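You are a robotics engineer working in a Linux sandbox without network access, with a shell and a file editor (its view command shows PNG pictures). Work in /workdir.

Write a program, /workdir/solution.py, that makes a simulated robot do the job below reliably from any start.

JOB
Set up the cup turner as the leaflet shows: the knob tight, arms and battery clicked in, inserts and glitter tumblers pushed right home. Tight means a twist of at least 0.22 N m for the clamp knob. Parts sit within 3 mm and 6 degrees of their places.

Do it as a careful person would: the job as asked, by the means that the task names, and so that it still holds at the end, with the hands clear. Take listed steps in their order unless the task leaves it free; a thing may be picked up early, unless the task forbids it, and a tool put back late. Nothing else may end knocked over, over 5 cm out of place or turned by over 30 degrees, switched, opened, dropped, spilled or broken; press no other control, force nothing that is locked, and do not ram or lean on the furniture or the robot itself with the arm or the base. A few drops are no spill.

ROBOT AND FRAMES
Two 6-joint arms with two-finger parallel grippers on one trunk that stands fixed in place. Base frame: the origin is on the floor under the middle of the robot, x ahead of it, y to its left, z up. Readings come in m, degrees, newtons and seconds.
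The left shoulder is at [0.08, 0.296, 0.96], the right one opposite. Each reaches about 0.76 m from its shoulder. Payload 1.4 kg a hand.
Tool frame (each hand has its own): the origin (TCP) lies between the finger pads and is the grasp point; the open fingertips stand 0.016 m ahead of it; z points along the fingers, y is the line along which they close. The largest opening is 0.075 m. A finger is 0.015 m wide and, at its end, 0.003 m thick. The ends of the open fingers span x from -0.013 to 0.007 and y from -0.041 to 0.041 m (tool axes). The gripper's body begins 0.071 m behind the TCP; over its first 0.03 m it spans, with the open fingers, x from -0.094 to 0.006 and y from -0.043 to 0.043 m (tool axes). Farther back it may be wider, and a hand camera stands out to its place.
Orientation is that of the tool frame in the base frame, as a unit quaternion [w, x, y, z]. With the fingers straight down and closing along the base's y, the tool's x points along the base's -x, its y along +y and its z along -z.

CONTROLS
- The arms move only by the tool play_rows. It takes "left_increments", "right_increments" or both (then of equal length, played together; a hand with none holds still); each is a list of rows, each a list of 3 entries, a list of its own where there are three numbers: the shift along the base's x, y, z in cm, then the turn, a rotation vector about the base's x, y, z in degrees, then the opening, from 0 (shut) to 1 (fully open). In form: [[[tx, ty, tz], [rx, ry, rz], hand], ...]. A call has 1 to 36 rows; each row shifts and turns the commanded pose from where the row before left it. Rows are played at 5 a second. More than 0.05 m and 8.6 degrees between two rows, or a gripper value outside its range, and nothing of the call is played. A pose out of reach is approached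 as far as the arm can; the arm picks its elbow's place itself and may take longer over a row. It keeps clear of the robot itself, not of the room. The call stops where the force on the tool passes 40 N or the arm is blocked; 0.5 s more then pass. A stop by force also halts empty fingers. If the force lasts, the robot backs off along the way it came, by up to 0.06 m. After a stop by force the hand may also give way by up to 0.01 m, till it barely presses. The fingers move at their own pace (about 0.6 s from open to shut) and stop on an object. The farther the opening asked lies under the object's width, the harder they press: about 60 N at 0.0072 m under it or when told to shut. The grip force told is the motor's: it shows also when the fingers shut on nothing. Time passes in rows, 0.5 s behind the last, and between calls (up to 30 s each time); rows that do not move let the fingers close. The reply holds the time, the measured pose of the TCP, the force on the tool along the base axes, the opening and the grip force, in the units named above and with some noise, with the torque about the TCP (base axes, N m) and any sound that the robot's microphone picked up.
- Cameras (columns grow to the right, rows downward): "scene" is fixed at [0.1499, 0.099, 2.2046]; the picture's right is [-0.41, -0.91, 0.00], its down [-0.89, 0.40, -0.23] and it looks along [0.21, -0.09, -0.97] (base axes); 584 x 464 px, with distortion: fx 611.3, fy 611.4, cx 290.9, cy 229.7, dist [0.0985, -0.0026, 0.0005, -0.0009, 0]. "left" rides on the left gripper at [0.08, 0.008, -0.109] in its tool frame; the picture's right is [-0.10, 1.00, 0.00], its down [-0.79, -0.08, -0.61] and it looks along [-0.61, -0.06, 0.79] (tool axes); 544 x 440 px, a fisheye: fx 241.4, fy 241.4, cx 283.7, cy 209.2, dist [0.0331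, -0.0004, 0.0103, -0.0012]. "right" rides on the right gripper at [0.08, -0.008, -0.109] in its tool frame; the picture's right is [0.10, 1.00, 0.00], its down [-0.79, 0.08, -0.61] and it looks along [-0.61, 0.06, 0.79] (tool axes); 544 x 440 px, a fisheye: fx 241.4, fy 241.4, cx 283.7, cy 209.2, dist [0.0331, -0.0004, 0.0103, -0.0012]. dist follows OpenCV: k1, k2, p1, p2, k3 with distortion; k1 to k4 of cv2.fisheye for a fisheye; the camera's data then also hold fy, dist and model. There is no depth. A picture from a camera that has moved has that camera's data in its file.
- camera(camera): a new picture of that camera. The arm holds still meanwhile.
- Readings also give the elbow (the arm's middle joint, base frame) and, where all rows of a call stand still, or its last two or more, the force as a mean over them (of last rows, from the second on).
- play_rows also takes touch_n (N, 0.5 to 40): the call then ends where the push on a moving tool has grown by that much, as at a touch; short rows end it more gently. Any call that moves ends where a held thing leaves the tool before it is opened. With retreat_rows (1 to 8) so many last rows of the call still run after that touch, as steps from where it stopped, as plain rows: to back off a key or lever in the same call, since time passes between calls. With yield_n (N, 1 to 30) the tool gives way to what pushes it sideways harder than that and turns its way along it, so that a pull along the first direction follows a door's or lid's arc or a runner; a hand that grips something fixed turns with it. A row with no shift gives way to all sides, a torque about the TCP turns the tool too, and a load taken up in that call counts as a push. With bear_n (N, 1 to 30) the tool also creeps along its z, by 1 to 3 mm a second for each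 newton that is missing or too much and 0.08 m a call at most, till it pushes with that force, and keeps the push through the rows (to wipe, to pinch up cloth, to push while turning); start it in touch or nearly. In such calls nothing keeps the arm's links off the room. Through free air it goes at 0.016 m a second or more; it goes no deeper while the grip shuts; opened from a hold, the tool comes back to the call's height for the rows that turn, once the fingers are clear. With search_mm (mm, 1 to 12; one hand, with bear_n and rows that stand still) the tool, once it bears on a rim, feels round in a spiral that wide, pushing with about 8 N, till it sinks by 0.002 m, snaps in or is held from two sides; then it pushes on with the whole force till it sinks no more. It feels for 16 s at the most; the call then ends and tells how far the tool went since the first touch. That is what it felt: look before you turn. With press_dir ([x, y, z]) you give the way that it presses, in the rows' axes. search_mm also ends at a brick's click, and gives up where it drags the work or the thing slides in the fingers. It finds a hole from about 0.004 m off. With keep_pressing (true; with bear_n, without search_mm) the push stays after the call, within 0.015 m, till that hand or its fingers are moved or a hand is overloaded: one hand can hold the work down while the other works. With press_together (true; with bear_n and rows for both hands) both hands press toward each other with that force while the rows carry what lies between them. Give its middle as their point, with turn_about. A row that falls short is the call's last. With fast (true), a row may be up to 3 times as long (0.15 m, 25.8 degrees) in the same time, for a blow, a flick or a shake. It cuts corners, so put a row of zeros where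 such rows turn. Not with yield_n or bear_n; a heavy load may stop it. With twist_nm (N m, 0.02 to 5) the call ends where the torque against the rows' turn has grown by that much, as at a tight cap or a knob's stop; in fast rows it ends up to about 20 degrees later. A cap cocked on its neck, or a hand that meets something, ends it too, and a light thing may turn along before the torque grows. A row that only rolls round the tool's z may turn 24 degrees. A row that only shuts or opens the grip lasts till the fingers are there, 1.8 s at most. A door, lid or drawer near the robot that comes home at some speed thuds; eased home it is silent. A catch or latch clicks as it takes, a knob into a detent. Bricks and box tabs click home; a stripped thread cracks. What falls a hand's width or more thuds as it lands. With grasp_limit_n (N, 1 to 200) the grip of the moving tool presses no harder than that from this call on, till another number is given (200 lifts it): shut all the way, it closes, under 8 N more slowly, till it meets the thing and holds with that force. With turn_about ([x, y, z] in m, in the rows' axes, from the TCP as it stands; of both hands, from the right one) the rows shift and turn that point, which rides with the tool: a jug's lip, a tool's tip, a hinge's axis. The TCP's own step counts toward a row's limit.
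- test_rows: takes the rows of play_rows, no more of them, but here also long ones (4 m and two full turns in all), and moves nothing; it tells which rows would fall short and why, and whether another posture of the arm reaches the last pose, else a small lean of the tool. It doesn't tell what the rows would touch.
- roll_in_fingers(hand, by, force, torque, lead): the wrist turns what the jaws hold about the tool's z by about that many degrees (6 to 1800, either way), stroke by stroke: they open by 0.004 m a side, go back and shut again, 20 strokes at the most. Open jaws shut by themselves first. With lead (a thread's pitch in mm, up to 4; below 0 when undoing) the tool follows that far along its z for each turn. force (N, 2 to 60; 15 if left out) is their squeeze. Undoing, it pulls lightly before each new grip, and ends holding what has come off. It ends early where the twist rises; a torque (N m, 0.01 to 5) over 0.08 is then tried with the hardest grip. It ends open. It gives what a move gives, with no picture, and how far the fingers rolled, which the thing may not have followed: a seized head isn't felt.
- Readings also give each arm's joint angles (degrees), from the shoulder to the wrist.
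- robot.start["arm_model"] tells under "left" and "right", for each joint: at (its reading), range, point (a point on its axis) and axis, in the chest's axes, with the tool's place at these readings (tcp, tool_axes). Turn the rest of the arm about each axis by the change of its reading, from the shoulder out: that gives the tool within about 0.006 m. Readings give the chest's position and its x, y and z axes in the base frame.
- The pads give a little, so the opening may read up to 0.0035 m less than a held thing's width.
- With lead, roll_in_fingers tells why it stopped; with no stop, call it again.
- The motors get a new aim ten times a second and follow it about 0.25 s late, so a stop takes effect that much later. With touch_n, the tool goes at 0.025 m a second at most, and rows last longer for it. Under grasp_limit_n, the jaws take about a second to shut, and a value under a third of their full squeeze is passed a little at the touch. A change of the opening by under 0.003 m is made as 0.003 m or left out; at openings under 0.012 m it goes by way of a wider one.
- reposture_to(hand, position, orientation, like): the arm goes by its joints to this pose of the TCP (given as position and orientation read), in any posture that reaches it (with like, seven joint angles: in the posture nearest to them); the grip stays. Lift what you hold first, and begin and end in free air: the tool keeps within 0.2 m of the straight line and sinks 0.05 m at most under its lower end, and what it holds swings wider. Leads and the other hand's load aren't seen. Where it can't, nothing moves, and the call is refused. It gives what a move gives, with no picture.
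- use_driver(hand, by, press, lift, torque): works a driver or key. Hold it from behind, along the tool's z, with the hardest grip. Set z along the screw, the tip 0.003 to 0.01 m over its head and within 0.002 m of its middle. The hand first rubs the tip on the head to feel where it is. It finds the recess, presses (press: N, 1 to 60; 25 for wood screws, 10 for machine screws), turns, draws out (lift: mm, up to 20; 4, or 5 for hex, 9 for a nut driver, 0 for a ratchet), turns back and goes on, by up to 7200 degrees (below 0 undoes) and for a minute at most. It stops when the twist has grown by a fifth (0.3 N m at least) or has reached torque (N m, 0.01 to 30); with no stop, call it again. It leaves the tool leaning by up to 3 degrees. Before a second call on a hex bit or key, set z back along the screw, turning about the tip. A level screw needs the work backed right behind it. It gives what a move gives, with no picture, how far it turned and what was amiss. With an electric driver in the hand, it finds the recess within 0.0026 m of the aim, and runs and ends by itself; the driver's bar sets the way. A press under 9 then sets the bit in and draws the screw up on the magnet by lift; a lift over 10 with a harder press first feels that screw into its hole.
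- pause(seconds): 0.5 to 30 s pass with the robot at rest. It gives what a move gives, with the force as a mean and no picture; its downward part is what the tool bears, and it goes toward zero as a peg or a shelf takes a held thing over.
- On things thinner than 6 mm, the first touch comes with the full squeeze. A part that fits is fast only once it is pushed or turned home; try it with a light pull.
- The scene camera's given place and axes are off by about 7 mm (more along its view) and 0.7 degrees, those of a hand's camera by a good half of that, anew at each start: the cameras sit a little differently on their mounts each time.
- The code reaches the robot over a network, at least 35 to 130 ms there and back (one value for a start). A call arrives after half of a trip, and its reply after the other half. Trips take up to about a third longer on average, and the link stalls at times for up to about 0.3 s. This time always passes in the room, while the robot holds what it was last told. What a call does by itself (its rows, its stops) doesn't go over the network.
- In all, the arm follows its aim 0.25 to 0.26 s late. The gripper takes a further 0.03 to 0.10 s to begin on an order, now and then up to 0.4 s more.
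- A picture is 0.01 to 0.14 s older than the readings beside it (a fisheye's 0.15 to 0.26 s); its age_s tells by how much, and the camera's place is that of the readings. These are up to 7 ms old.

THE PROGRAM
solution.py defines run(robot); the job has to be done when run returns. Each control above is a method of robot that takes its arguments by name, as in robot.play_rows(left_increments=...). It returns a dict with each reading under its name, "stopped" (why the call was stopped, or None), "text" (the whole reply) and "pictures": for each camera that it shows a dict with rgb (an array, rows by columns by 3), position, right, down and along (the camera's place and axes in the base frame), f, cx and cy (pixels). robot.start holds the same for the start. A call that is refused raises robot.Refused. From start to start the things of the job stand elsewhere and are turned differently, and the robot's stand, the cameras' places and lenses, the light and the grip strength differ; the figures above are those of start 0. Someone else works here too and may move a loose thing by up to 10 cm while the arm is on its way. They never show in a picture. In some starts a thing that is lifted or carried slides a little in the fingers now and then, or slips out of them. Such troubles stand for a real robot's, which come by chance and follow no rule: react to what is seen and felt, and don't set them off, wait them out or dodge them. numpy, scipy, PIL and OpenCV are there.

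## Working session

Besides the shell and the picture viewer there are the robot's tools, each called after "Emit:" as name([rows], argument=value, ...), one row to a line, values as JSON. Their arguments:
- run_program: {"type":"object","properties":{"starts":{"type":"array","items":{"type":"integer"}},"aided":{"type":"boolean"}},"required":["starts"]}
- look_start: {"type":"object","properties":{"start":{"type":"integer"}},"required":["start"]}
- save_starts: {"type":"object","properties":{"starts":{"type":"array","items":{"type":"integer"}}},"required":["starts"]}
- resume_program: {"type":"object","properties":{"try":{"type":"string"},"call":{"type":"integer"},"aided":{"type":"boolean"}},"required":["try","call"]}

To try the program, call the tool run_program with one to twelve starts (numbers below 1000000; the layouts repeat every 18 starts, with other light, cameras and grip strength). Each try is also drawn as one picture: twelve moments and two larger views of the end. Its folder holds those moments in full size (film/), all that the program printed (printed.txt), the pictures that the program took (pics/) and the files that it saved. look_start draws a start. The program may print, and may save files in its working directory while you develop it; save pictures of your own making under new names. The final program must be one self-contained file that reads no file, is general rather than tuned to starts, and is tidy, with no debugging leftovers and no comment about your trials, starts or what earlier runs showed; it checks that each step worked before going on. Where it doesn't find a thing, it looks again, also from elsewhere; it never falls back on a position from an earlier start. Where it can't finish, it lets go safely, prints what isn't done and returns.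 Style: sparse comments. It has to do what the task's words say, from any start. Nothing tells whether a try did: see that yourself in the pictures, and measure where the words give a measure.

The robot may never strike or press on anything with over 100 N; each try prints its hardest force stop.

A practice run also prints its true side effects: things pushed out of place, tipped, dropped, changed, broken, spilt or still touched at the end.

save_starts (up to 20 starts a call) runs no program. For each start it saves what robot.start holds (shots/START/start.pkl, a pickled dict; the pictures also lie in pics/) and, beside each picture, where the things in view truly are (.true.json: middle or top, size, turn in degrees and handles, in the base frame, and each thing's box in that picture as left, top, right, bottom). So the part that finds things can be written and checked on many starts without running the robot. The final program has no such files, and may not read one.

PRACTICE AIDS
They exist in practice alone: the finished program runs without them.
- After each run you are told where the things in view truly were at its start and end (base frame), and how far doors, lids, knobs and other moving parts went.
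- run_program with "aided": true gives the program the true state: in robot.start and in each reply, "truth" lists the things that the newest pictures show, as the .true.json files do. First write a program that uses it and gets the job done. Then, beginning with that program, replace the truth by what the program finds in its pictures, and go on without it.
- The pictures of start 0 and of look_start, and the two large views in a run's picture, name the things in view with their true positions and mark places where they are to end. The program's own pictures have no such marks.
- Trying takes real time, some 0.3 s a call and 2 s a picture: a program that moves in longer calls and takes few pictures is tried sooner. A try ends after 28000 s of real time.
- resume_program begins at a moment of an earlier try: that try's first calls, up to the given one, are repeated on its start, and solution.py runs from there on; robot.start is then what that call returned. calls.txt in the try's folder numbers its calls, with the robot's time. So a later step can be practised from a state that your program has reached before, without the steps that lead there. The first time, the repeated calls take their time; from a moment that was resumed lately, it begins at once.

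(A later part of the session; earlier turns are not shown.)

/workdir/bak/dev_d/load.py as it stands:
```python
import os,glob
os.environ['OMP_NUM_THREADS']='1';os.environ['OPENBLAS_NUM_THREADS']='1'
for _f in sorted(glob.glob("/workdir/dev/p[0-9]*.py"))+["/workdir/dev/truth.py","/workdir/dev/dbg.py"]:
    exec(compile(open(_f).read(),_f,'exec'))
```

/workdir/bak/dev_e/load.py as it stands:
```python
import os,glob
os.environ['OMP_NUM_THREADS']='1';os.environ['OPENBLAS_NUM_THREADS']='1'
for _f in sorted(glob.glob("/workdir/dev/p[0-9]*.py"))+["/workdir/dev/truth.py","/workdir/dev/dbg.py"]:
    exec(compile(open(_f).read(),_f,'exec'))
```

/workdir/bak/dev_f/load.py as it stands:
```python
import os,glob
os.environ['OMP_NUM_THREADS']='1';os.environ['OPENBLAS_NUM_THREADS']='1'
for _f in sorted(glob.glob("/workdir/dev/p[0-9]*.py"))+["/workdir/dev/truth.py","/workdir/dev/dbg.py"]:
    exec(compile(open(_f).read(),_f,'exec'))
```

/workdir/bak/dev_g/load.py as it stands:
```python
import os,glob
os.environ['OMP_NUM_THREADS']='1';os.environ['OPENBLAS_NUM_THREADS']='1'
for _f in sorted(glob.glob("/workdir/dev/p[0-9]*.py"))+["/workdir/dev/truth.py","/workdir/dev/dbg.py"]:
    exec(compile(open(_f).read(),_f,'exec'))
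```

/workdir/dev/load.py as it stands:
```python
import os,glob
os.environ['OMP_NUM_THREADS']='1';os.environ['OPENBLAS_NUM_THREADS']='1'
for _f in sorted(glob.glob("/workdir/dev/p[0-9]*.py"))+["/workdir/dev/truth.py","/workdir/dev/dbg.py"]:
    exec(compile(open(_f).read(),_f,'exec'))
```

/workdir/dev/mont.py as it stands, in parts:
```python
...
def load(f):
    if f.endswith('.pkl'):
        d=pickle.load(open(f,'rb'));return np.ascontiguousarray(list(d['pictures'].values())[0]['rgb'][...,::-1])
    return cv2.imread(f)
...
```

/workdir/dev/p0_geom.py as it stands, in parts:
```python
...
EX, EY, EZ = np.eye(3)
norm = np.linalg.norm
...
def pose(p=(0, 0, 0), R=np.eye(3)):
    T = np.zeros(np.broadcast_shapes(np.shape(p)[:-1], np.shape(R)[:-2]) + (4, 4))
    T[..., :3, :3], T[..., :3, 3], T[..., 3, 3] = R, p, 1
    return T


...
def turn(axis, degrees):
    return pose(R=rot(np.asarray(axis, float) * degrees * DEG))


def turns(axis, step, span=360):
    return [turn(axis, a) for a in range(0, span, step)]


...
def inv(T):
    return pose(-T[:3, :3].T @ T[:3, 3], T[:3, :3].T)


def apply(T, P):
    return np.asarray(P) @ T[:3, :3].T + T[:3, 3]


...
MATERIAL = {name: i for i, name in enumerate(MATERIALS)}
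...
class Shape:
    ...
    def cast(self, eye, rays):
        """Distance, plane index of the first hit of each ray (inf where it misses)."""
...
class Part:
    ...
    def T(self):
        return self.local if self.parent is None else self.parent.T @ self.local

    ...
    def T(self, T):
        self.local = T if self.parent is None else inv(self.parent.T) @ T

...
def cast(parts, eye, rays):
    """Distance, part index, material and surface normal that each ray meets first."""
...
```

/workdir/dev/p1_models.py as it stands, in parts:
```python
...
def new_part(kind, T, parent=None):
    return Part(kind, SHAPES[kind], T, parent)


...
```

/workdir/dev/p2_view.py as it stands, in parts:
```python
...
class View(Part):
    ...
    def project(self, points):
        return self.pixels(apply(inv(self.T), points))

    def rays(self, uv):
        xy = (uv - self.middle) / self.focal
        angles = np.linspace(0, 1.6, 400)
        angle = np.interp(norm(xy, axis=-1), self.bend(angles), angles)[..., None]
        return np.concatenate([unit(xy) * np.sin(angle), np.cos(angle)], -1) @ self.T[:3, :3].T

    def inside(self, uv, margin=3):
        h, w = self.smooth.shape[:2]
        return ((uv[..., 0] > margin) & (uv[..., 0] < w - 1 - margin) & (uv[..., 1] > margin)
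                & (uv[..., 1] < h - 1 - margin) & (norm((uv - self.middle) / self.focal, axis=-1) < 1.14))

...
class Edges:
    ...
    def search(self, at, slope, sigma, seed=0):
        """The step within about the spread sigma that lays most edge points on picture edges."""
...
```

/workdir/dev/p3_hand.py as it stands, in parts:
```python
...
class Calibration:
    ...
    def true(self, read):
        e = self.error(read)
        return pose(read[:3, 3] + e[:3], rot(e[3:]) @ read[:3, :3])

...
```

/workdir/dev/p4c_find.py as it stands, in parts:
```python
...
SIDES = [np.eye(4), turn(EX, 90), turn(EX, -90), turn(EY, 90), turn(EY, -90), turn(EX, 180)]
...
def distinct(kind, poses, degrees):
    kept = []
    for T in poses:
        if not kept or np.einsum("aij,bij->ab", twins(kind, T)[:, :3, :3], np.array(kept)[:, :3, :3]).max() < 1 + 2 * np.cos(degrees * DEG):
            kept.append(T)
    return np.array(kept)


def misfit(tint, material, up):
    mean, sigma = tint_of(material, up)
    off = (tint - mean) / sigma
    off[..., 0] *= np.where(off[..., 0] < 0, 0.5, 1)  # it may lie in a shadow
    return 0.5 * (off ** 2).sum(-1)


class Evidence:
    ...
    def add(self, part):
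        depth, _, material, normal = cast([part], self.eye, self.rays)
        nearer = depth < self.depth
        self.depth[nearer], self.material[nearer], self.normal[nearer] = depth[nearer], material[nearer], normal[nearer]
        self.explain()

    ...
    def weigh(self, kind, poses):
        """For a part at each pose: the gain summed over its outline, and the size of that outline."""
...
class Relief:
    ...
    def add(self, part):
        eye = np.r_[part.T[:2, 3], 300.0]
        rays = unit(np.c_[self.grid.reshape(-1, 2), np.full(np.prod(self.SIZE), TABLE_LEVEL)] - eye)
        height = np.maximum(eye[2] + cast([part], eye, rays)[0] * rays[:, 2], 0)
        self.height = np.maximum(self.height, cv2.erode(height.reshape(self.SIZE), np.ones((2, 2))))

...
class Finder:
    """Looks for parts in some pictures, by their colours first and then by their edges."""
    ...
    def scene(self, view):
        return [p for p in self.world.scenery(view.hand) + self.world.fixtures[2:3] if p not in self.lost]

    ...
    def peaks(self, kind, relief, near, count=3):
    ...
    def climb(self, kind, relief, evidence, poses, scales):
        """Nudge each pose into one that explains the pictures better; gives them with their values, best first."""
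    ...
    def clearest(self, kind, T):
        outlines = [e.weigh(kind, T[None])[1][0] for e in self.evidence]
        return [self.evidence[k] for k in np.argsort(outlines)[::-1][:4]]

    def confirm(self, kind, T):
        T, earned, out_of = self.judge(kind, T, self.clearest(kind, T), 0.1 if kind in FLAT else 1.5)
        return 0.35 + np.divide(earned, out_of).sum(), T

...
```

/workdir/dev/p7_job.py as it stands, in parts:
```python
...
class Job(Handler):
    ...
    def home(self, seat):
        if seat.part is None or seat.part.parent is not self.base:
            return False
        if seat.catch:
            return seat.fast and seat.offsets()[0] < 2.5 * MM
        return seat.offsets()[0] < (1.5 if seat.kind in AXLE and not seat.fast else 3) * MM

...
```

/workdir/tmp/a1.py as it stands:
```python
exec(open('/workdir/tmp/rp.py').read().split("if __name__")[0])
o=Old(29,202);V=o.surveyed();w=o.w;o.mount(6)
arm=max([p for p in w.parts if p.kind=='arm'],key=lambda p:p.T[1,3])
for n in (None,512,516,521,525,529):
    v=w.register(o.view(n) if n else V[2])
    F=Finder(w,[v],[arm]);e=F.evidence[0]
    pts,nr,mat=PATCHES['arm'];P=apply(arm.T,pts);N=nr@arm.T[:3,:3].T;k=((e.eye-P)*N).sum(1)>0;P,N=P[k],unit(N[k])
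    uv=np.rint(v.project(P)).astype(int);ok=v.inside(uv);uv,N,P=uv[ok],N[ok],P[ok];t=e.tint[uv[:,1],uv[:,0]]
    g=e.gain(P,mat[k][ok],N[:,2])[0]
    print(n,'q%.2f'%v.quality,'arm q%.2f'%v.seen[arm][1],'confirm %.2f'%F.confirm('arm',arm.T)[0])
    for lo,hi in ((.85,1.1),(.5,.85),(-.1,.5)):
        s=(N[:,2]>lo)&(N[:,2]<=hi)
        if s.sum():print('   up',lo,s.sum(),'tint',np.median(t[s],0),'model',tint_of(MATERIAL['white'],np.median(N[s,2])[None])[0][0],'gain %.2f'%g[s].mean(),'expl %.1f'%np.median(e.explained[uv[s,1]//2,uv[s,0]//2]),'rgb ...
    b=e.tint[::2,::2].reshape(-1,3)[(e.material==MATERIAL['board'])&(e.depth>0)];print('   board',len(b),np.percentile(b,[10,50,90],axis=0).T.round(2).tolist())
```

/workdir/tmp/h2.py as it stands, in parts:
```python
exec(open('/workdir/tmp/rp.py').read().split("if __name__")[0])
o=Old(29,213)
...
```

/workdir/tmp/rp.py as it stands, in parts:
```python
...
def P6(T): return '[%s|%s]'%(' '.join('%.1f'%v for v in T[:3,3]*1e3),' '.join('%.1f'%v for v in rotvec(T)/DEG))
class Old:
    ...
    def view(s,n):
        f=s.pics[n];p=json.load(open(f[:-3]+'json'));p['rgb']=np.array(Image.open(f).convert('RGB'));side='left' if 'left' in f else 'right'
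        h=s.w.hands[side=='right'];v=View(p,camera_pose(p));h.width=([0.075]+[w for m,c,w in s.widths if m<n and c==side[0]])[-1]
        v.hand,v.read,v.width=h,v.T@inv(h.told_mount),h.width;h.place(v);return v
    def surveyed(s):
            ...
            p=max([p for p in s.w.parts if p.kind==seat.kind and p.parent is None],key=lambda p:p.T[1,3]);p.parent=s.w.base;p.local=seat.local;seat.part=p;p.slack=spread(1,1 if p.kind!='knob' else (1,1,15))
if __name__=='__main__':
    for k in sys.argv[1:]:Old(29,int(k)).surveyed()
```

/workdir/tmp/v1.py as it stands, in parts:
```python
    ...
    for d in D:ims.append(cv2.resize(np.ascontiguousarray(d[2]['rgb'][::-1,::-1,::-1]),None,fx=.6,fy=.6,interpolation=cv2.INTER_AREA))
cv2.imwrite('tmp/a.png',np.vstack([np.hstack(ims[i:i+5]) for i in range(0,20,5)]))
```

```bash
cd /workdir; python3 dev/show.py 29_203 395 460 2 | grep -v "^ *push" | cut -c1-210 | tail -75
```

```text
 held q0.44 moved [-0.0 -0.1 -0.1|-0.1 -0.3 -0.1] err [-9.3 1. 0. ] y-21.0 t0
 #409 t719 play l 14 [387.7 83.4 836.5] F [-0.7 0.2 1.7] w57.0 g52 {'head pan, tilt': [2.9, 63.8]}
 look #410 left q0.56 corr [-0.4 0.4 -1.2|0.1 -0.0 -0.1]
 sought base q0.56 moved [-0.4 0.3 -0.1|0.0 -0.0 0.2] err [-11.8 -1.1 1.3] y-90.0 t0
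 held q0.34 moved [-1.3 -0.6 -0.9|0.3 0.4 0.7] true(base) [-32. 68. 68.] err [-1.5 -0.2 3.4] t0
 #411 t722 play l 4 [387.8 82.9 812.5] F [-1. 0.6 1.8] w57.0 g53 {'head pan, tilt': [2.9, 63.8]}
 look #412 left q0.55 corr [-0.1 -0.0 0.1|0.0 0.0 -0.0]
 sought base q0.55 moved [-0.0 -0.3 -0.0|0.0 -0.0 0.0] err [-11.8 -1.4 1.3] y-90.0 t0
 held q0.35 moved [-0.7 0.2 -0.7|0.1 -1.1 -0.5] true(base) [-32. 68. 44.] err [-1.5 -0.1 2.4] t1
 #413 t723 play l 1 [389.1 83.8 809.1] F [-4.5 2.1 0.5] w57.0 g52 {'head pan, tilt': [2.9, 63.8]}
 #414 t724 play l 1 [389.2 82.8 805.9] F [-2.6 1.3 1.8] w57.0 g52 {'head pan, tilt': [2.9, 63.8]}
 #415 t725 play l 1 [390.3 82.1 802.8] F [-4.6 2.1 0.1] w57.0 g53 {'head pan, tilt': [2.9, 63.8]}
 look #416 left q0.54 corr [0.4 -0.1 -0.0|-0.0 0.1 0.1]
 sought base q0.52 moved [0.2 -0.1 -0.0|0.0 -0.0 0.0] err [-11.6 -1.5 1.3] y-90.0 t0
 held q0.41 moved [-0.2 0.1 0.1|-0.3 -0.0 -0.0] true(base) [-30. 67. 35.] err [-1.6 0.4 1.7] t0
 #417 t727 play l 1 [389.9 83.6 800.4] F [-5.2 3.4 -0.1] w57.0 g53 {'head pan, tilt': [2.9, 63.8]}
 #418 t728 play l 1 [391.1 81.9 799.8] F [-3.1 2.2 -0.2] w57.0 g52 {'head pan, tilt': [2.9, 63.8]}
 #419 t728 play l 1 [390.7 82.6 798.3] F [-1.9 1.1 0.9] w57.0 g53 {'head pan, tilt': [2.9, 63.8]}
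 #420 t729 play l 1 [389.6 82.7 796.5] F [ 0.6 -1.3 1.7] w57.0 g52 {'head pan, tilt': [2.9, 63.8]}
420 LINED left drip pan [-0.8 0.1 0.7|0.2 0.2 -0.1] t18/y0
 #421 t730 play l 1 [388.8 82.3 794.7] F [-4.1 3.8 2.2] w57.0 g53 {'head pan, tilt': [2.9, 63.8]}
 #422 t731 play l 1 [388.8 82.6 793.3] F [-1.1 0. 3.8] w57.0 g52 {'head pan, tilt': [2.9, 63.8]}
 #423 t732 play l 1 [388.6 82.5 792.8] F [-2.2 0.5 7.7] w57.0 g52 {'head pan, tilt': [2.9, 63.8]}
 #424 t733 play l 3 [388.5 82.7 792.4] F [-6.2 4. 9.6] w57.0 g52 {'head pan, tilt': [2.9, 63.8]}
 #425 t734 play l 1 [388.2 82.6 791.9] F [-0.2 -0.3 11.5] w56.9 g53 {'head pan, tilt': [2.9, 63.8]}
 #426 t735 play l 1 [388. 82.4 791.5] F [-6.2 3.2 14.2] w57.0 g53 {'head pan, tilt': [2.9, 63.8]}
 #427 t736 play l 3 [388.7 82. 792.8] F [ 0.9 -1.7 6.9] w56.9 g53 {'head pan, tilt': [2.9, 63.8]}
 look #428 left q0.57 corr [-0.3 0.0 -0.2|0.1 0.0 -0.0]
 sought base q0.55 moved [-0.2 -0.1 -0.0|0.0 -0.0 -0.0] err [-11.8 -1.7 1.2] y-90.0 t0
 held q0.40 moved [1.2 0.2 0.1|0.3 0.7 -0.0] true(base) [-31. 67. 25.] err [-0.5 0.9 2.2] t0
428 SLID left drip pan travel 4.7 offsets 1.3 0.1 1.0
 #429 t738 play l 1 [390.5 82.8 792.6] F [-0.6 0.1 2.8] w73.9 g0 {'head pan, tilt': [2.9, 63.8]}
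 #430 t740 play l 6 [390.6 82.7 840. ] F [-0.4 -0.3 -2.1] w73.9 g0 {'head pan, tilt': [2.9, 63.8]}
 look #431 left q0.57 corr [-0.1 0.2 0.1|-0.1 0.0 0.0]
 sought base q0.56 moved [0.0 -0.2 0.1|0.0 -0.0 -0.0] err [-11.8 -1.9 1.3] y-90.0 t0
 sought pan q0.53 moved [0.5 -0.1 -0.7|0.3 -0.3 -0.3] true(base) [-31. 67. 25.] err [-0.1 1.1 1.2] t0
431 SITS left drip pan 283 0.53 offsets 0.3 0.4 0.5 True False
431 HOME left drip pan
431 TIME left drip pan 739.8
431 PLAN pan 5.3 [('right', 't19/y0', '[-3.4 0.0 11.4|0.0 160.0 0.0]', (0.008), 0)]
 #433 t744 play l 14 [267.3 493.2 999.7] F [ 1.8 0.6 -0.7] w73.9 g0 {'head pan, tilt': [2.9, 63.8]}
 #435 t748 play r 11 [ 500. -385.3 814.7] F [ 3.8 -0.7 1.3] w73.9 g0 {'head pan, tilt': [2.9, 63.8]}
 look #436 right q0.57 corr [-0.6 0.5 -0.2|-0.1 0.0 0.0]
 sought pan q0.50 moved [0.4 -1.2 1.0|0.4 -0.2 0.1] err [-11.4 -2.6 -1.2] y29.0 t8
 relocate pan 1 stayed 1.36 found 1.32 [-2.6 -0.0 1.2|-1.4 -1.0 0.0]
 #437 t750 play r 3 [ 501. -385.3 801.3] F [-1.7 0.6 1.4] w73.9 g0 {'head pan, tilt': [2.9, 63.8]}
 #438 t752 play r 3 [ 501.1 -386.1 787.6] F [0.3 0.2 1.5] w73.9 g0 {'head pan, tilt': [2.9, 63.8]}
 #439 t752 play r 1 [ 499.4 -385.8 776.3] F [-6.1 1.5 1.6] w73.9 g0 {'head pan, tilt': [2.9, 63.8]}
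 look #440 right q0.56 corr [-0.0 0.4 0.2|-0.1 0.0 0.0]
 sought pan q0.47 moved [-2.0 -0.1 0.4|-0.2 0.1 -0.1] err [-12.2 -0.9 -0.1] y29.0 t8
 #441 t754 play r 1 [ 499.4 -384.9 770.8] F [-5.5 0.7 1.5] w73.9 g0 {'head pan, tilt': [2.9, 63.8]}
 #442 t754 play r 1 [ 498.4 -383.8 766.7] F [-7. 0.9 1. ] w73.9 g0 {'head pan, tilt': [2.9, 63.8]}
 #443 t755 play r 1 [ 499.3 -385.2 765.5] F [ 3.6 -1. 0.2] w73.9 g0 {'head pan, tilt': [2.9, 63.8]}
 #444 t757 play r 1 [ 499.2 -384.9 765.2] F [-0.3 0.6 -0.1] w57.2 g54 {'head pan, tilt': [2.9, 63.8]}
444 GRIP pan 57.2 of 58.0 [-0.8 0.2 -0.2|-0.2 -0.1 0.0]
 #445 t758 play r 5 [ 498.9 -384.9 813.4] F [ 3.5 -0.7 -2.6] w57.2 g54 {'head pan, tilt': [2.9, 63.8]}
 look #446 right q0.75 corr [0.6 -0.5 0.7|0.1 0.0 -0.0]
 held q0.44 moved [1.6 0.1 1.9|-0.5 0.3 -0.1] err [-12.3 -2.1 0.8] y29.0 t8
 #448 t763 play r 13 [392. 0.3 836.2] F [-6.8 -5.3 10.7] w57.0 g53 {'head pan, tilt': [2.9, 63.8]}
 look #449 right q0.56 corr [-1.9 -1.1 -2.4|-0.2 -0.1 -0.0]
 sought base q0.53 moved [0.0 0.0 -0.2|-0.0 -0.0 -0.1] err [-11.7 -1.9 1.1] y-90.0 t0
 held q0.35 moved [0.6 0.8 -1.0|0.3 -2.3 -0.9] true(base) [-26. -30. 75.] err [-0.2 1.4 5.6] t11
 #450 t766 play r 4 [392.8 0.6 816. ] F [-5.7 -2.5 18.3] w56.9 g53 {'head pan, tilt': [2.9, 63.8]}
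 look #451 right q0.52 corr [-0.3 -0.3 -0.4|0.1 -0.1 -0.1]
 sought base q0.49 moved [0.0 0.0 -0.0|-0.0 -0.0 -0.0] err [-11.7 -1.8 1.1] y-90.0 t0
 held q0.25 moved [-1.0 -0.1 -2.3|-2.5 2.1 -0.9] true(base) [-24. -30. 56.] err [-2.5 1.2 2.2] t34
 #452 t768 play r 3 [389.2 -2.1 808.5] F [-3.6 -0.6 33.1] w57.0 g52 {'head pan, tilt': [2.9, 63.8]}
 #453 t769 play r 1 [392.2 1.2 813.8] F [-6.8 -4.2 15. ] w57.0 g53 stopped in row 1 (right hand): the force on the tool passed its limit at 49 N (the readings are from after the stop) {'head pan, tilt': [2.9, 6
453 TROUBLE right drip pan the right hand was held up (stopped in row 1 (right hand): the force on the tool passed its limit at 49 N (the readings are from after the stop))
 #454 t771 play r 6 [388.8 -1.6 844.6] F [-2.5 -2.6 -1.1] w57.0 g53 {'head pan, tilt': [2.9, 63.8]}
 #456 t775 play r 13 [ 269.9 -426.5 989.4] F [-3.9 2. -4.3] w57.0 g53 {'head pan, tilt': [2.9, 63.8]}
 #459 t779 play l 14 [387.9 72.5 927.7] F [-4.9 2.5 -2.2] w73.9 g0 {'head pan, tilt': [2.9, 63.8]}
 look #460 left q0.57 corr [0.0 0.4 -0.4|-0.4 0.0 0.0]
 sought base q0.57 moved [-0.1 0.4 0.1|-0.0 0.0 -0.0] err [-11.8 -1.4 1.2] y-90.0 t0
 relocate base 1 stayed 0.62 found 0.64 [0.5 -0.8 -1.1|-0.3 0.2 -0.3]
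```

```bash
cd /workdir; python3 dev/show.py 29_200 0 200 2 | cut -c1-170 | grep -v "^ #" | head -40; ls runs/029_start200/*.jpg | head -20 | xargs -n1 basename | tr '\n' ' '; cat > tmp/b1.py <<'E'
exec(open('/workdir/tmp/rp.py').read().split("if __name__")[0])
o=Old(29,200);V=o.surveyed();w=o.w
P=np.array([0.596,-0.243,0.765]);ims=[]
for n in sorted(o.pics):
    v=o.view(n);uv=v.project(P[None])[0]
    if v.inside(uv):
        im=cv2.getRectSubPix((v.smooth[...,::-1]*255).astype(np.uint8),(100,100),tuple(map(float,uv)));im=cv2.resize(im[::-1,::-1],None,fx=2.4,fy=2.4)
        cv2.putText(im,str(n),(4,18),0,.6,(0,255,255),2);ims.append(im)
while len(ims)%6:ims.append(ims[0]*0)
cv2.imwrite('tmp/a.png',np.vstack([np.hstack(ims[i:i+6]) for i in range(0,len(ims),6)]))
E
python3 tmp/b1.py
```

```text
0 TRUTH start [427.0 28.0 748.0|0.0 0.0 2.0] base [ 0. -0. 59.] y0 t0; motor [ 76. 157. 31.] y0 t90; pan [159. 192. 8.] y-93 t0; insert [-91. 251. 30.] y0 t90; tumbler [ 
25 SURVEY base 1.41 rest 0.70 rest 0.55 red 1.21 blue 1.29 insert 1.42 insert 1.23 pan 1.33 pan 0.52 motor 1.42 motor 1.34 battery 0.00 bar 1.64 arm 1.34 arm 1.31 knob 1.
 look #31 left q0.62 corr [-0.5 0.5 -0.5|0.1 -0.1 0.1]
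 relocate pan 1 stayed 1.28 found 1.22 [-1.0 -0.5 0.2|2.5 0.5 -0.2]
 look #35 left q0.72 corr [0.7 0.2 0.6|-0.1 0.3 0.1]
 relocate battery 1 stayed -0.61 found 0.00 [0.0 0.0 0.0|0.0 0.0 0.0]
 look #39 left q0.71 corr [-2.2 2.3 1.2|-0.0 -0.0 -0.1]
 relocate battery 2 stayed -0.63 found 0.00 [0.0 0.0 0.0|0.0 0.0 0.0]
 look #45 right q0.63 corr [0.5 0.9 -0.5|0.1 0.2 0.0]
 relocate battery 3 stayed -0.64 found 0.00 [0.0 0.0 0.0|0.0 0.0 0.0]
 look #51 left q0.70 corr [0.9 -0.2 -0.1|-0.0 0.0 0.2]
 relocate battery 4 stayed -0.64 found 0.00 [0.0 0.0 0.0|0.0 0.0 0.0]
 look #55 left q0.70 corr [0.0 1.1 0.7|-0.2 0.1 -0.1]
 relocate battery 4 stayed -0.64 found 0.00 [0.0 0.0 0.0|0.0 0.0 0.0]
 look #61 right q0.64 corr [-0.3 -0.3 0.0|-0.0 -0.0 -0.2]
 relocate battery 4 stayed -0.63 found 0.00 [0.0 0.0 0.0|0.0 0.0 0.0]
 look #67 left q0.68 corr [0.1 0.3 -0.9|0.1 -0.1 0.1]
 relocate battery 4 stayed -0.63 found 0.00 [0.0 0.0 0.0|0.0 0.0 0.0]
 look #73 right q0.59 corr [-0.6 -0.8 0.1|0.1 -0.1 -0.1] insert:114/0.43 arm:136/0.43
 relocate battery 4 stayed -0.61 found 0.00 [0.0 0.0 0.0|0.0 0.0 0.0]
 look #79 left q0.68 corr [0.3 -0.1 0.5|-0.1 -0.0 -0.1]
 relocate battery 4 stayed -0.59 found 0.00 [0.0 0.0 0.0|0.0 0.0 0.0]
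 look #85 right q0.60 corr [-0.3 -1.1 0.1|0.0 -0.0 0.1]
 relocate battery 4 stayed -0.54 found 0.00 [0.0 0.0 0.0|0.0 0.0 0.0]
 look #91 left q0.66 corr [-0.2 1.0 -0.3|0.1 -0.1 -0.1]
 relocate battery 4 stayed -0.46 found 0.00 [0.0 0.0 0.0|0.0 0.0 0.0]
 look #97 right q0.51 corr [0.1 0.8 -0.0|-0.1 -0.0 -0.0] pan:294/0.38 arm:112/0.40
 relocate battery 4 stayed -0.49 found 0.00 [0.0 0.0 0.0|0.0 0.0 0.0]
 look #103 left q0.68 corr [0.3 0.2 0.7|-0.0 0.1 -0.2]
 relocate battery 4 stayed -0.35 found 0.00 [0.0 0.0 0.0|0.0 0.0 0.0]
103 END cpu 116 calls 103
v0031.jpg v0035.jpg v0039.jpg v0045.jpg v0051.jpg v0055.jpg v0061.jpg v0067.jpg v0073.jpg v0079.jpg v0085.jpg v0091.jpg v0097.jpg v0103.jpg 
```

View /workdir/tmp/a.png

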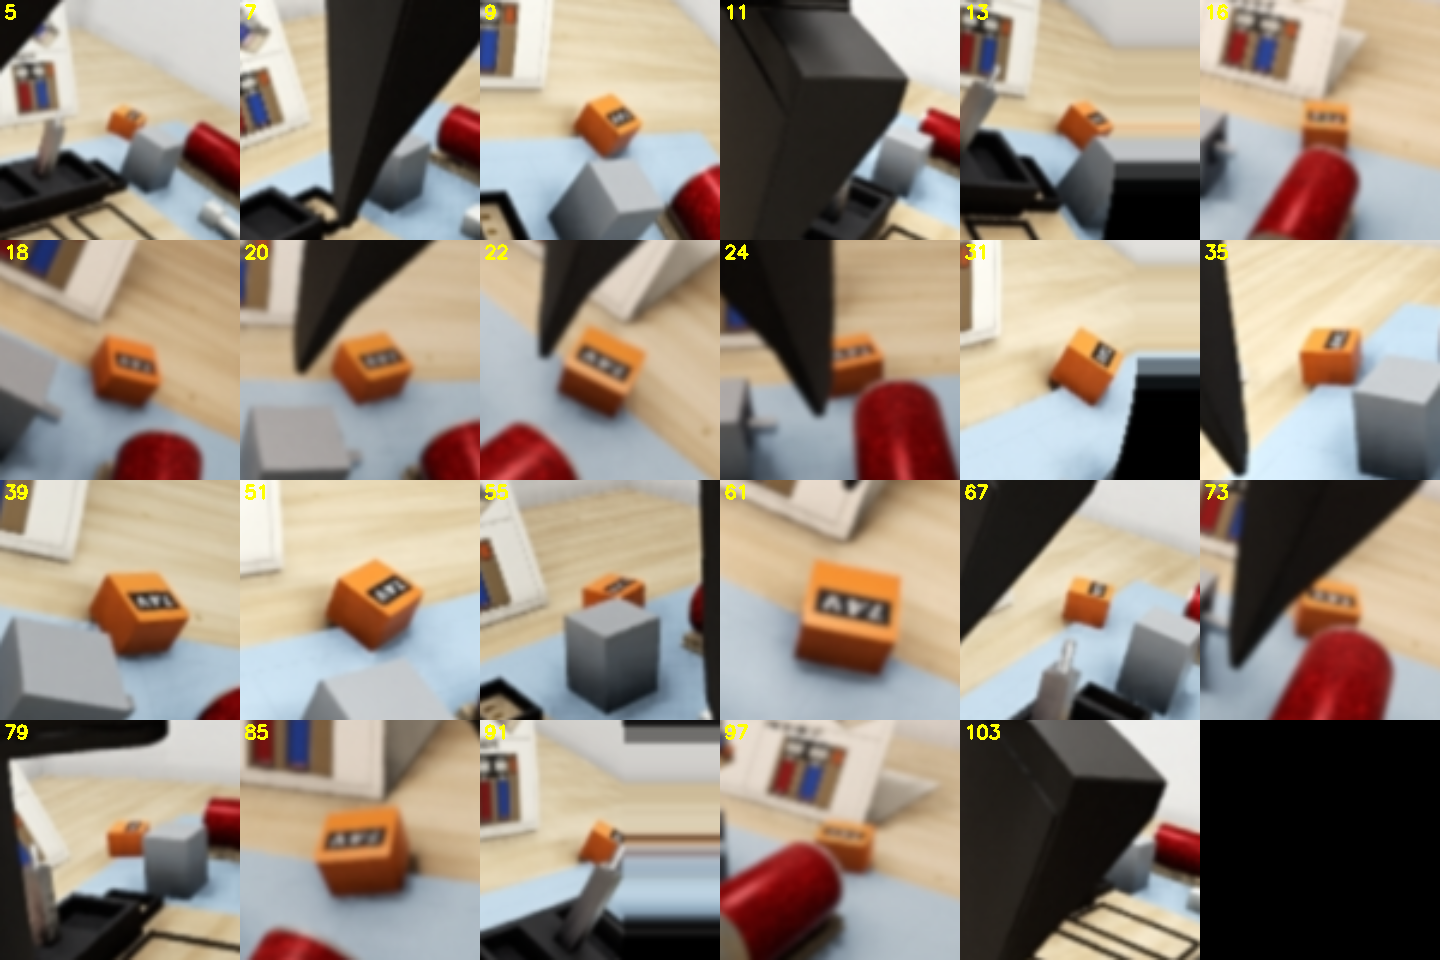

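```bash
cd /workdir; cat > tmp/b2.py <<'E'
exec(open('/workdir/tmp/rp.py').read().split("if __name__")[0])
o=Old(29,200);V=o.surveyed();w=o.w
bat=[p for p in w.parts if p.kind=='battery'][0]
F=Finder(w,V,[bat])
print(apply(inv(w.board.T),F.peaks('battery',F.relief,None)),F.peaks('battery',F.relief,None))
P=np.array([0.596,-0.243,0.765])
for e in F.evidence:
    v=e.view;uv=np.rint(v.project(P[None])[0]).astype(int)
    if v.inside(uv):
        t=e.tint[uv[1]-12:uv[1]+13,uv[0]-12:uv[0]+13].reshape(-1,3);t=t[(t[:,1]>0.35)&(t[:,2]<-0.35)]
        if len(t)>5:print(v.hand.side,len(t),np.percentile(t,[15,50,85],axis=0).T.round(2).tolist(),'mis',np.percentile(np.minimum(misfit(t,MATERIAL['orange'],np.ones(1)),misfit(t,MATERIAL['orange'],np.zeros(1))),[20,50,80]),'d',e.depth.reshape(e.size)[uv[1]//2,uv[0]//2],norm(P-e.eye))
import pickle
for t in json.load(open(glob.glob('shots/200/pics/*scene.true.json')[0])):
    if 'batt' in str(t):print(t)
print(P6(w.board.T))
E
python3 tmp/b2.py
```

```text
[[ 0.15 -0.24 -0.  ]] [array([ 0.57, -0.25,  0.75])]
left 115 [[-0.93, -0.78, -0.36], [0.42, 0.66, 0.79], [-0.83, -0.62, -0.45]] mis [0.65 1.06 3.79] d 0.9516557444611535 0.8826157911989309
left 340 [[-1.01, -0.83, -0.27], [0.45, 0.68, 0.82], [-0.84, -0.75, -0.52]] mis [0.71 1.12 2.46] d 0.6358443747889969 0.583378978612583
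left 238 [[-1.03, -0.89, -0.28], [0.49, 0.75, 0.86], [-0.86, -0.68, -0.48]] mis [0.78 1.16 2.27] d 0.8306685464082891 0.7489783588837939
right 237 [[-1.01, -0.51, -0.25], [0.39, 0.47, 0.75], [-0.7, -0.57, -0.44]] mis [0.38 2.91 4.57] d 0.5974320619122205 0.558911559325181
right 448 [[-0.98, -0.49, -0.25], [0.54, 0.65, 0.82], [-0.84, -0.72, -0.51]] mis [0.37 0.7  1.35] d 0.5436043111152764 0.5036818803332301
right 450 [[-0.9, -0.5, -0.25], [0.46, 0.55, 0.78], [-0.82, -0.71, -0.53]] mis [0.62 1.2  2.34] d 0.4918897913663737 0.4537221576831151
right 376 [[-1.03, -0.33, -0.17], [0.38, 0.48, 0.69], [-0.82, -0.6, -0.43]] mis [1.53 2.18 5.06] d 0.4304184765766391 0.39585369006732474
right 302 [[-1.17, -0.73, -0.26], [0.46, 0.6, 0.78], [-0.69, -0.61, -0.45]] mis [0.25 0.92 2.85] d 0.5019603224146177 0.46444975558768364
[414.8 -5.4 748.0|0.0 0.0 1.6]
```

```bash
cd /workdir; cat >> tmp/b2.py <<'E'
kind='battery';relief=F.relief
turned = distinct(kind, [Y @ S for S in SIDES[:6] for Y in turns(EZ, 20)], 15)
peak=F.peaks(kind,relief,None)[0]
evidence = F.clearest(kind, pose(peak + 0.02 * EZ))
print([F.evidence.index(e) for e in evidence])
poses, values = F.climb(kind, relief, evidence[:3], pose(peak - EZ, turned[:, :3, :3]), (1, 0.8))
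print(values[:8],[P6(T) for T in poses[:3]])
poses, values = F.climb(kind, relief, evidence, poses[:12], (1, 0.8,.6,.4,.25))
print(values[:8],[P6(T) for T in poses[:3]])
for e in evidence:print(np.divide(*e.weigh(kind,poses[:1])))
print(F.confirm(kind,poses[0]))
E
python3 tmp/b2.py | tail -14
```

```text
right 376 [[-1.03, -0.33, -0.17], [0.38, 0.48, 0.69], [-0.82, -0.6, -0.43]] mis [1.53 2.18 5.06] d 0.4304184765766391 0.39585369006732474
right 302 [[-1.17, -0.73, -0.26], [0.46, 0.6, 0.78], [-0.69, -0.61, -0.45]] mis [0.25 0.92 2.85] d 0.5019603224146177 0.46444975558768364
[414.8 -5.4 748.0|0.0 0.0 1.6]
[8, 7, 6, 9]
[-0.07 -0.08 -0.08 -0.09 -0.09 -0.1  -0.1  -0.11] ['[572.0 -246.0 773.2|-138.2 79.8 -16.0]', '[582.7 -252.2 763.1|83.7 39.0 39.0]', '[584.2 -248.2 763.1|73.7 61.9 61.9]']
[ 0.01 -0.03 -0.05 -0.06 -0.07 -0.07 -0.07 -0.07] ['[572.0 -246.0 773.1|-43.1 -27.5 60.9]', '[587.4 -250.9 762.8|86.3 25.8 -6.6]', '[587.4 -250.9 765.0|-3.3 -102.5 -108.0]']
[-0.16]
[0.49]
[0.4]
[-0.01]
(np.float64(0.16912033658074482), array([[ 0.38, -0.62, -0.69,  0.58],
       [ 0.92,  0.27,  0.27, -0.24],
       [ 0.02, -0.74,  0.67,  0.77],
       [ 0.  ,  0.  ,  0.  ,  1.  ]]))
```

```bash
cd /workdir; cat > tmp/b3.py <<'E'
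exec(open('/workdir/tmp/rp.py').read().split("if __name__")[0])
o=Old(29,200);V=o.surveyed();w=o.w
bat=[p for p in w.parts if p.kind=='battery'][0]
F=Finder(w,V,[bat]);best=[]
for yaw in range(0,360,30):
    T=pose((0.587,-0.251,0.763))@turn(EZ,yaw)@turn(EX,-90)
    best.append((*F.confirm('battery',T),yaw))
m,T,yaw=max(best,key=lambda b:b[0]);print(m,P6(T),yaw)
ims=[]
for k in (2,6,7,8,9):
    e=F.evidence[k];v=e.view;print(k,np.divide(*e.weigh('battery',T[None])))
    uv=np.rint(v.project(T[None,:3,3])[0]/2).astype(int);s=np.s_[uv[1]-14:uv[1]+14,uv[0]-14:uv[0]+14]
    t=e.tint[::2,::2][s];rgb=v.smooth[::2,::2][s]
    d,_,mat,nr=cast([new_part('battery',T)],e.eye,e.rays.reshape(*e.size,3)[s].reshape(-1,3))
    mis=misfit(t,mat.reshape(28,28),nr[:,2].reshape(28,28))*np.isfinite(d).reshape(28,28)
    g=lambda a:np.dstack([np.clip(a,0,1)]*3)
    ims.append(np.vstack([rgb[...,::-1],g(e.explained[s]/8),g(mis/8),g(t[...,1])]))
cv2.imwrite('tmp/a.png',cv2.resize((np.hstack(ims)*255).astype(np.uint8),None,fx=8,fy=8,interpolation=0))
E
python3 tmp/b3.py
```

```text
0.4669009364932696 [590.1 -250.1 763.2|-59.0 -81.4 82.9] 120
2 [0.05]
6 [0.09]
7 [0.01]
8 [-0.21]
9 [-0.18]
```

View /workdir/tmp/a.png

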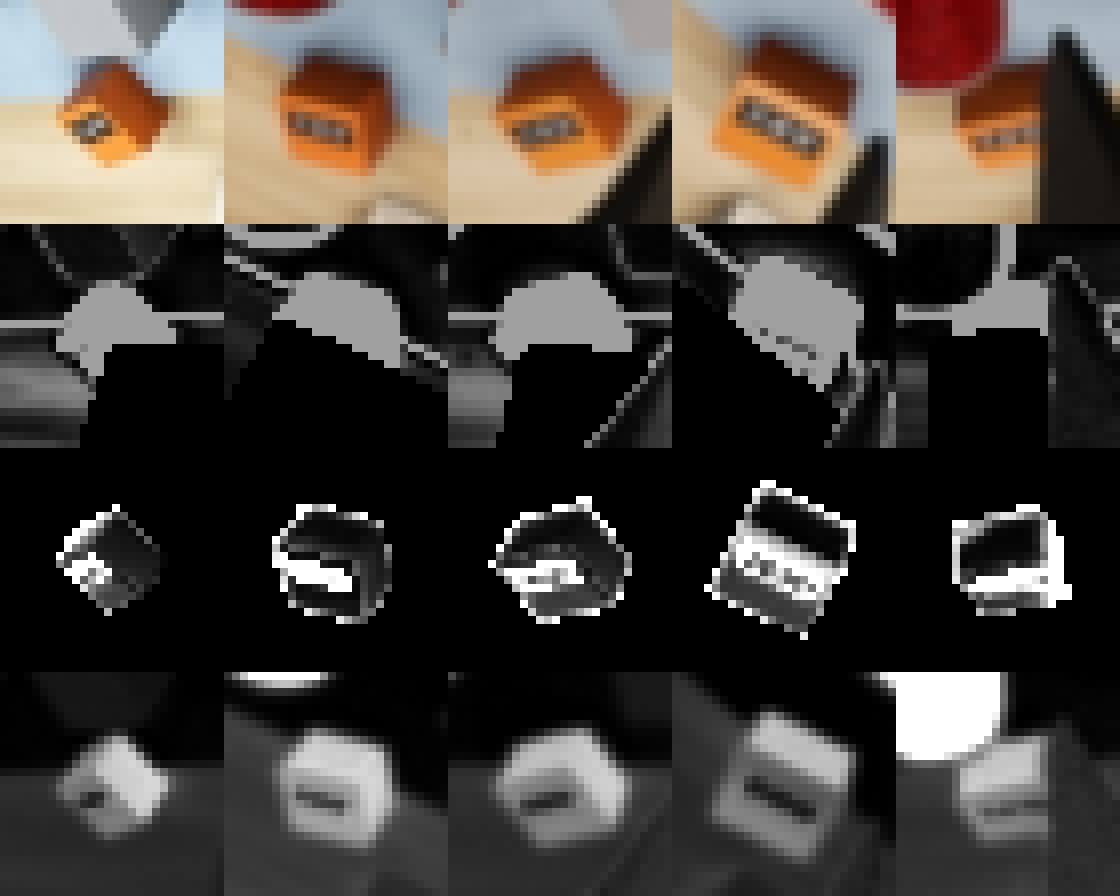

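```bash
cd /workdir; python3 tmp/a1.py; cat tmp/v4.py
```

```text
None q0.56 arm q0.51 confirm 1.36
   up 0.85 59 tint [ 0.26  0.15 -0.13] model [ 0.21  0.13 -0.1 ] gain 0.96 expl 5.0 rgb [0.85 0.85 0.83]
   up 0.5 43 tint [ 0.11  0.14 -0.12] model [-0.16  0.12 -0.09] gain 1.00 expl 5.0 rgb [0.71 0.72 0.71]
   up -0.1 87 tint [-0.38  0.1  -0.09] model [-0.68  0.11 -0.08] gain 0.60 expl 5.0 rgb [0.38 0.41 0.42]
   board 11511 [[-0.46, -0.01, 0.12], [-0.01, 0.0, 0.1], [-0.05, -0.0, 0.02]]
512 q0.56 arm q0.40 confirm 0.56
   up 0.85 59 tint [ 0.34  0.17 -0.16] model [ 0.21  0.13 -0.1 ] gain 0.03 expl 5.0 rgb [0.7  0.7  0.67]
   up 0.5 43 tint [ 0.22  0.17 -0.16] model [-0.16  0.12 -0.09] gain 0.23 expl 5.0 rgb [0.6  0.6  0.58]
   up -0.1 61 tint [-0.12  0.15 -0.15] model [-0.68  0.11 -0.08] gain 0.56 expl 5.0 rgb [0.41 0.41 0.41]
   board 13782 [[-0.26, 0.21, 0.36], [-0.01, 0.01, 0.08], [-0.09, -0.01, 0.01]]
516 q0.52 arm q0.24 confirm 0.06
   up 0.85 59 tint [ 0.18  0.18 -0.17] model [ 0.21  0.13 -0.1 ] gain -0.59 expl 5.0 rgb [0.52 0.53 0.52]
   up 0.5 43 tint [ 0.22  0.18 -0.17] model [-0.16  0.12 -0.09] gain -0.18 expl 5.0 rgb [0.57 0.56 0.54]
   up -0.1 68 tint [-0.18  0.15 -0.15] model [-0.68  0.11 -0.08] gain 0.48 expl 5.0 rgb [0.33 0.35 0.35]
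   board 17620 [[-0.23, 0.15, 0.42], [-0.01, 0.01, 0.11], [-0.1, -0.01, 0.01]]
521 q0.63 arm q0.43 confirm 1.27
   up 0.85 59 tint [ 0.21  0.15 -0.12] model [ 0.21  0.13 -0.1 ] gain 0.99 expl 5.0 rgb [0.9  0.9  0.88]
   up 0.5 43 tint [ 0.07  0.15 -0.12] model [-0.16  0.12 -0.09] gain 1.00 expl 5.0 rgb [0.78 0.77 0.75]
   up -0.1 68 tint [-0.28  0.12 -0.1 ] model [-0.68  0.11 -0.08] gain 0.76 expl 5.0 rgb [0.51 0.53 0.53]
   board 13822 [[-0.26, 0.0, 0.07], [-0.02, 0.0, 0.02], [-0.02, -0.0, 0.02]]
525 q0.61 arm q0.45 confirm 1.28
   up 0.85 59 tint [ 0.23  0.15 -0.12] model [ 0.21  0.13 -0.1 ] gain 0.97 expl 5.0 rgb [0.87 0.87 0.84]
   up 0.5 43 tint [ 0.07  0.14 -0.13] model [-0.16  0.12 -0.09] gain 0.99 expl 5.0 rgb [0.74 0.74 0.71]
   up -0.1 86 tint [-0.26  0.1  -0.09] model [-0.69  0.11 -0.08] gain 0.67 expl 5.0 rgb [0.47 0.5  0.51]
   board 10669 [[-0.25, 0.0, 0.11], [-0.01, 0.0, 0.02], [-0.02, -0.0, 0.02]]
529 q0.63 arm q0.54 confirm 1.41
   up 0.85 59 tint [ 0.2   0.15 -0.12] model [ 0.21  0.13 -0.1 ] gain 0.98 expl 5.0 rgb [0.85 0.84 0.82]
   up 0.5 43 tint [ 0.06  0.13 -0.11] model [-0.16  0.12 -0.09] gain 0.98 expl 5.0 rgb [0.7  0.72 0.71]
   up -0.1 77 tint [-0.49  0.11 -0.09] model [-0.68  0.11 -0.08] gain 0.54 expl 5.0 rgb [0.36 0.38 0.39]
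   board 8338 [[-0.27, 0.0, 0.1], [-0.02, 0.0, 0.03], [-0.03, -0.0, 0.02]]
exec(open('/workdir/dev/load.py').read())
np.set_printoptions(precision=2,suppress=True,linewidth=200)
def cal(k):
    w,views,th=recorded(k);f=f'tmp/cal{k}.pkl'
    if os.path.exists(f):
        B,hs=pickle.load(open(f,'rb'));w.set_board(B)
        for h,(m,c) in zip(w.hands,hs):h.mount=m;h.calibration.__dict__.update(c)
        for v in views:w.register(v)
    else:
        calibrate(w,views);pickle.dump((w.board.T,[(h.mount,{a:b for a,b in h.calibration.__dict__.items() if a!='linkage'}) for h in w.hands]),open(f,'wb'))
    return w,views,th
def report(w,th,p,m):
    tl=truth_list(th);B=[T for kk,T in tl if kk=='board'][0]
    U=B@inv(w.board.T)@p.T;cand=[(T,t) for t in th for kk,T in truth_list([t]) if kk==p.kind];G,t=min(cand,key=lambda G:gap(G[0],U)[0]);d,a=gap(likest(p.kind,U,G),G)
    if p.kind in('pan','bar','knob'):
        a=abs(np.degrees(np.arccos(np.clip(abs(U[2,2]) if p.kind=='bar' else U[2,2],-1,1)))-t['tilt'])+(abs(wrap(heading(U[:3,0])-heading(G[:3,0]),180)) if p.kind!='knob' else 0)
    if p.kind=='battery':a=abs(np.degrees(np.arccos(U[2,2]))-t['tilt'])+90*(U[2,1]>-.8)
    return '%s %.2f'%(p.kind[:3],m)+(' !%.0f/%.0f'%(d*1e3,a) if d>.003 or a>4 else '')
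if __name__=='__main__':
  for k in map(int,sys.argv[1:]):
    w,views,th=cal(k);t0=time.time()
    for batch in ('base','red blue insert insert rest rest','red blue insert insert pan pan motor motor battery bar arm arm knob'):
        w.parts=[p for p in w.parts if p.kind in FLAT];F=Finder(w,views)
        for kind in batch.split():
            m,T=F.find(kind,before=STANCES[kind][1] if kind=='battery' else np.eye(4));p=new_part(kind,T);p.m=m;p.slack=resting(T,1.5,1.5,0.15 if kind in FLAT else 1);w.parts.append(p);F.add(p)
        for v in views:w.register(v)
    out=[report(w,th,p,p.m) for p in w.parts];out=[o for o,p in zip(out,w.parts) if '!' in o or p.m<1]
    print(k,'q%.2f'%np.mean([v.quality for v in views]),'|'.join(out),'%.0fs'%(time.time()-t0),flush=True)
    cv2.imwrite(f'tmp/s{k}.png',np.hstack([draw(views[j],w.parts,w.scenery(views[j].hand),2) for j in(1,6)]))
```

```bash
cd /workdir; cat > tmp/q1.py <<'E'
import re,glob,numpy as np
G={'base','motor','bar'}
for f in sorted(glob.glob('runs/029_start*/log.txt')):
    L=open(f).read().split('\n');qs=[];home=set(['base']);
    for i,l in enumerate(L):
        if l.startswith('HOME'):
            home.add(l.split()[-1].replace('tumbler','red' if 'left' in l else 'blue'))
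        if l.startswith(' look') and 'sought base' in L[i+1]:
            it=[(k,int(c),float(q)) for k,c,q in re.findall(r'(\w+):(\d+)/([\d.]+)',l)]
            g=[(c,q) for k,c,q in it if k in home]
            b=[(c,q) for k,c,q in it if k=='base']
            if g and b:qs.append((round(sum(c*q for c,q in g)/sum(c for c,q in g),2),b[0][1],b[0][0],int(re.search(r'#(\d+)',l)[1])))
    if qs:print(f[9:17],len(qs),'group',np.percentile([q[0] for q in qs],[0,10,50]),'base',np.percentile([q[1] for q in qs],[0,10,50]),sorted(qs)[:4])
E
python3 tmp/q1.py; for k in 202 203 207; do python3 dev/show.py 29_$k 0 2000 -1 | grep "TROUBLE\|SKIP\|CRASH\|Error" | cut -c1-130 | head -14; echo; done
```

```text
start199 90 group [0.46  0.499 0.57 ] base [0.41 0.46 0.56] [(0.46, 0.43, 458, 720), (0.47, 0.48, 505, 819), (0.48, 0.41, 469, 924), (0.48, 0.48, 459, 961)]
start202 62 group [0.08  0.46  0.585] base [0.06  0.381 0.58 ] [(0.08, 0.06, 435, 1434), (0.44, 0.37, 545, 443), (0.44, 0.38, 542, 390), (0.45, 0.38, 529, 391)]
start203 56 group [0.07 0.51 0.58] base [0.06  0.465 0.57 ] [(0.07, 0.06, 678, 137), (0.08, 0.08, 543, 755), (0.18, 0.17, 751, 140), (0.48, 0.46, 610, 465)]
start205 14 group [0.53  0.543 0.57 ] base [0.52  0.529 0.57 ] [(0.53, 0.52, 656, 111), (0.54, 0.52, 762, 108), (0.55, 0.56, 1051, 116), (0.55, 0.56, 1065, 120)]
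start207 72 group [0.44  0.481 0.595] base [0.39  0.42  0.605] [(0.44, 0.39, 545, 605), (0.45, 0.4, 543, 544), (0.46, 0.4, 553, 563), (0.46, 0.4, 569, 534)]
start210 12 group [0.64  0.65  0.665] base [0.64  0.651 0.665] [(0.64, 0.64, 1170, 117), (0.65, 0.65, 988, 34), (0.65, 0.66, 1170, 109), (0.66, 0.66, 872, 83)]
start213 79 group [0.05 0.49 0.61] base [0.04  0.438 0.6  ] [(0.05, 0.04, 729, 704), (0.27, 0.26, 665, 696), (0.45, 0.4, 538, 465), (0.45, 0.42, 519, 407)]
335 TROUBLE left drip pan the left drip pan didn't go in
401 TROUBLE right drip pan the base has been moved
427 TROUBLE right drip pan the base has been moved
453 TROUBLE right drip pan the base has been moved
636 TROUBLE left arm the arm can't be got hold of
708 TROUBLE left arm the base is nowhere to be seen
782 TROUBLE left arm the base is nowhere to be seen
858 TROUBLE left arm the base is nowhere to be seen
858 SKIP left arm
934 SKIP2 the base is nowhere to be seen
1028 TROUBLE right arm the arm can't be got hold of
1226 TROUBLE right arm the arm can't be got hold of
1426 TROUBLE right arm the arm can't be got hold of
1430 TROUBLE right arm there is no way to take the arm

237 TROUBLE clamp knob the clamp knob didn't go in
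453 TROUBLE right drip pan the right hand was held up (stopped in row 1 (right hand): the force on the tool passed its limit at 49
672 TROUBLE right arm the arm can't be got hold of
745 TROUBLE right arm the base is nowhere to be seen
750 TROUBLE right arm there is no way to take the arm
817 TROUBLE right arm the base is nowhere to be seen
817 SKIP right arm
881 SKIP2 the base is nowhere to be seen
894 TROUBLE left insert no free way for the left hand
955 TROUBLE left insert the base is nowhere to be seen
1015 TROUBLE left insert the base is nowhere to be seen
1075 TROUBLE left insert the base is nowhere to be seen
1075 SKIP left insert
1135 SKIP2 the base is nowhere to be seen

232 TROUBLE clamp knob the clamp knob didn't go in
264 TROUBLE clamp knob the clamp knob didn't go in
296 TROUBLE clamp knob the clamp knob didn't go in
545 TROUBLE right drip pan the right drip pan didn't go in
577 TROUBLE right drip pan the right drip pan didn't go in
620 TROUBLE right drip pan the base has been moved
748 TROUBLE left arm the arm can't be got hold of
824 TROUBLE left arm the base is nowhere to be seen
896 TROUBLE left arm the base is nowhere to be seen
968 TROUBLE left arm the base is nowhere to be seen
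968 SKIP left arm
1040 SKIP2 the base is nowhere to be seen
1093 TROUBLE right arm the arm can't be got hold of
1170 TROUBLE right arm the base is nowhere to be seen
```

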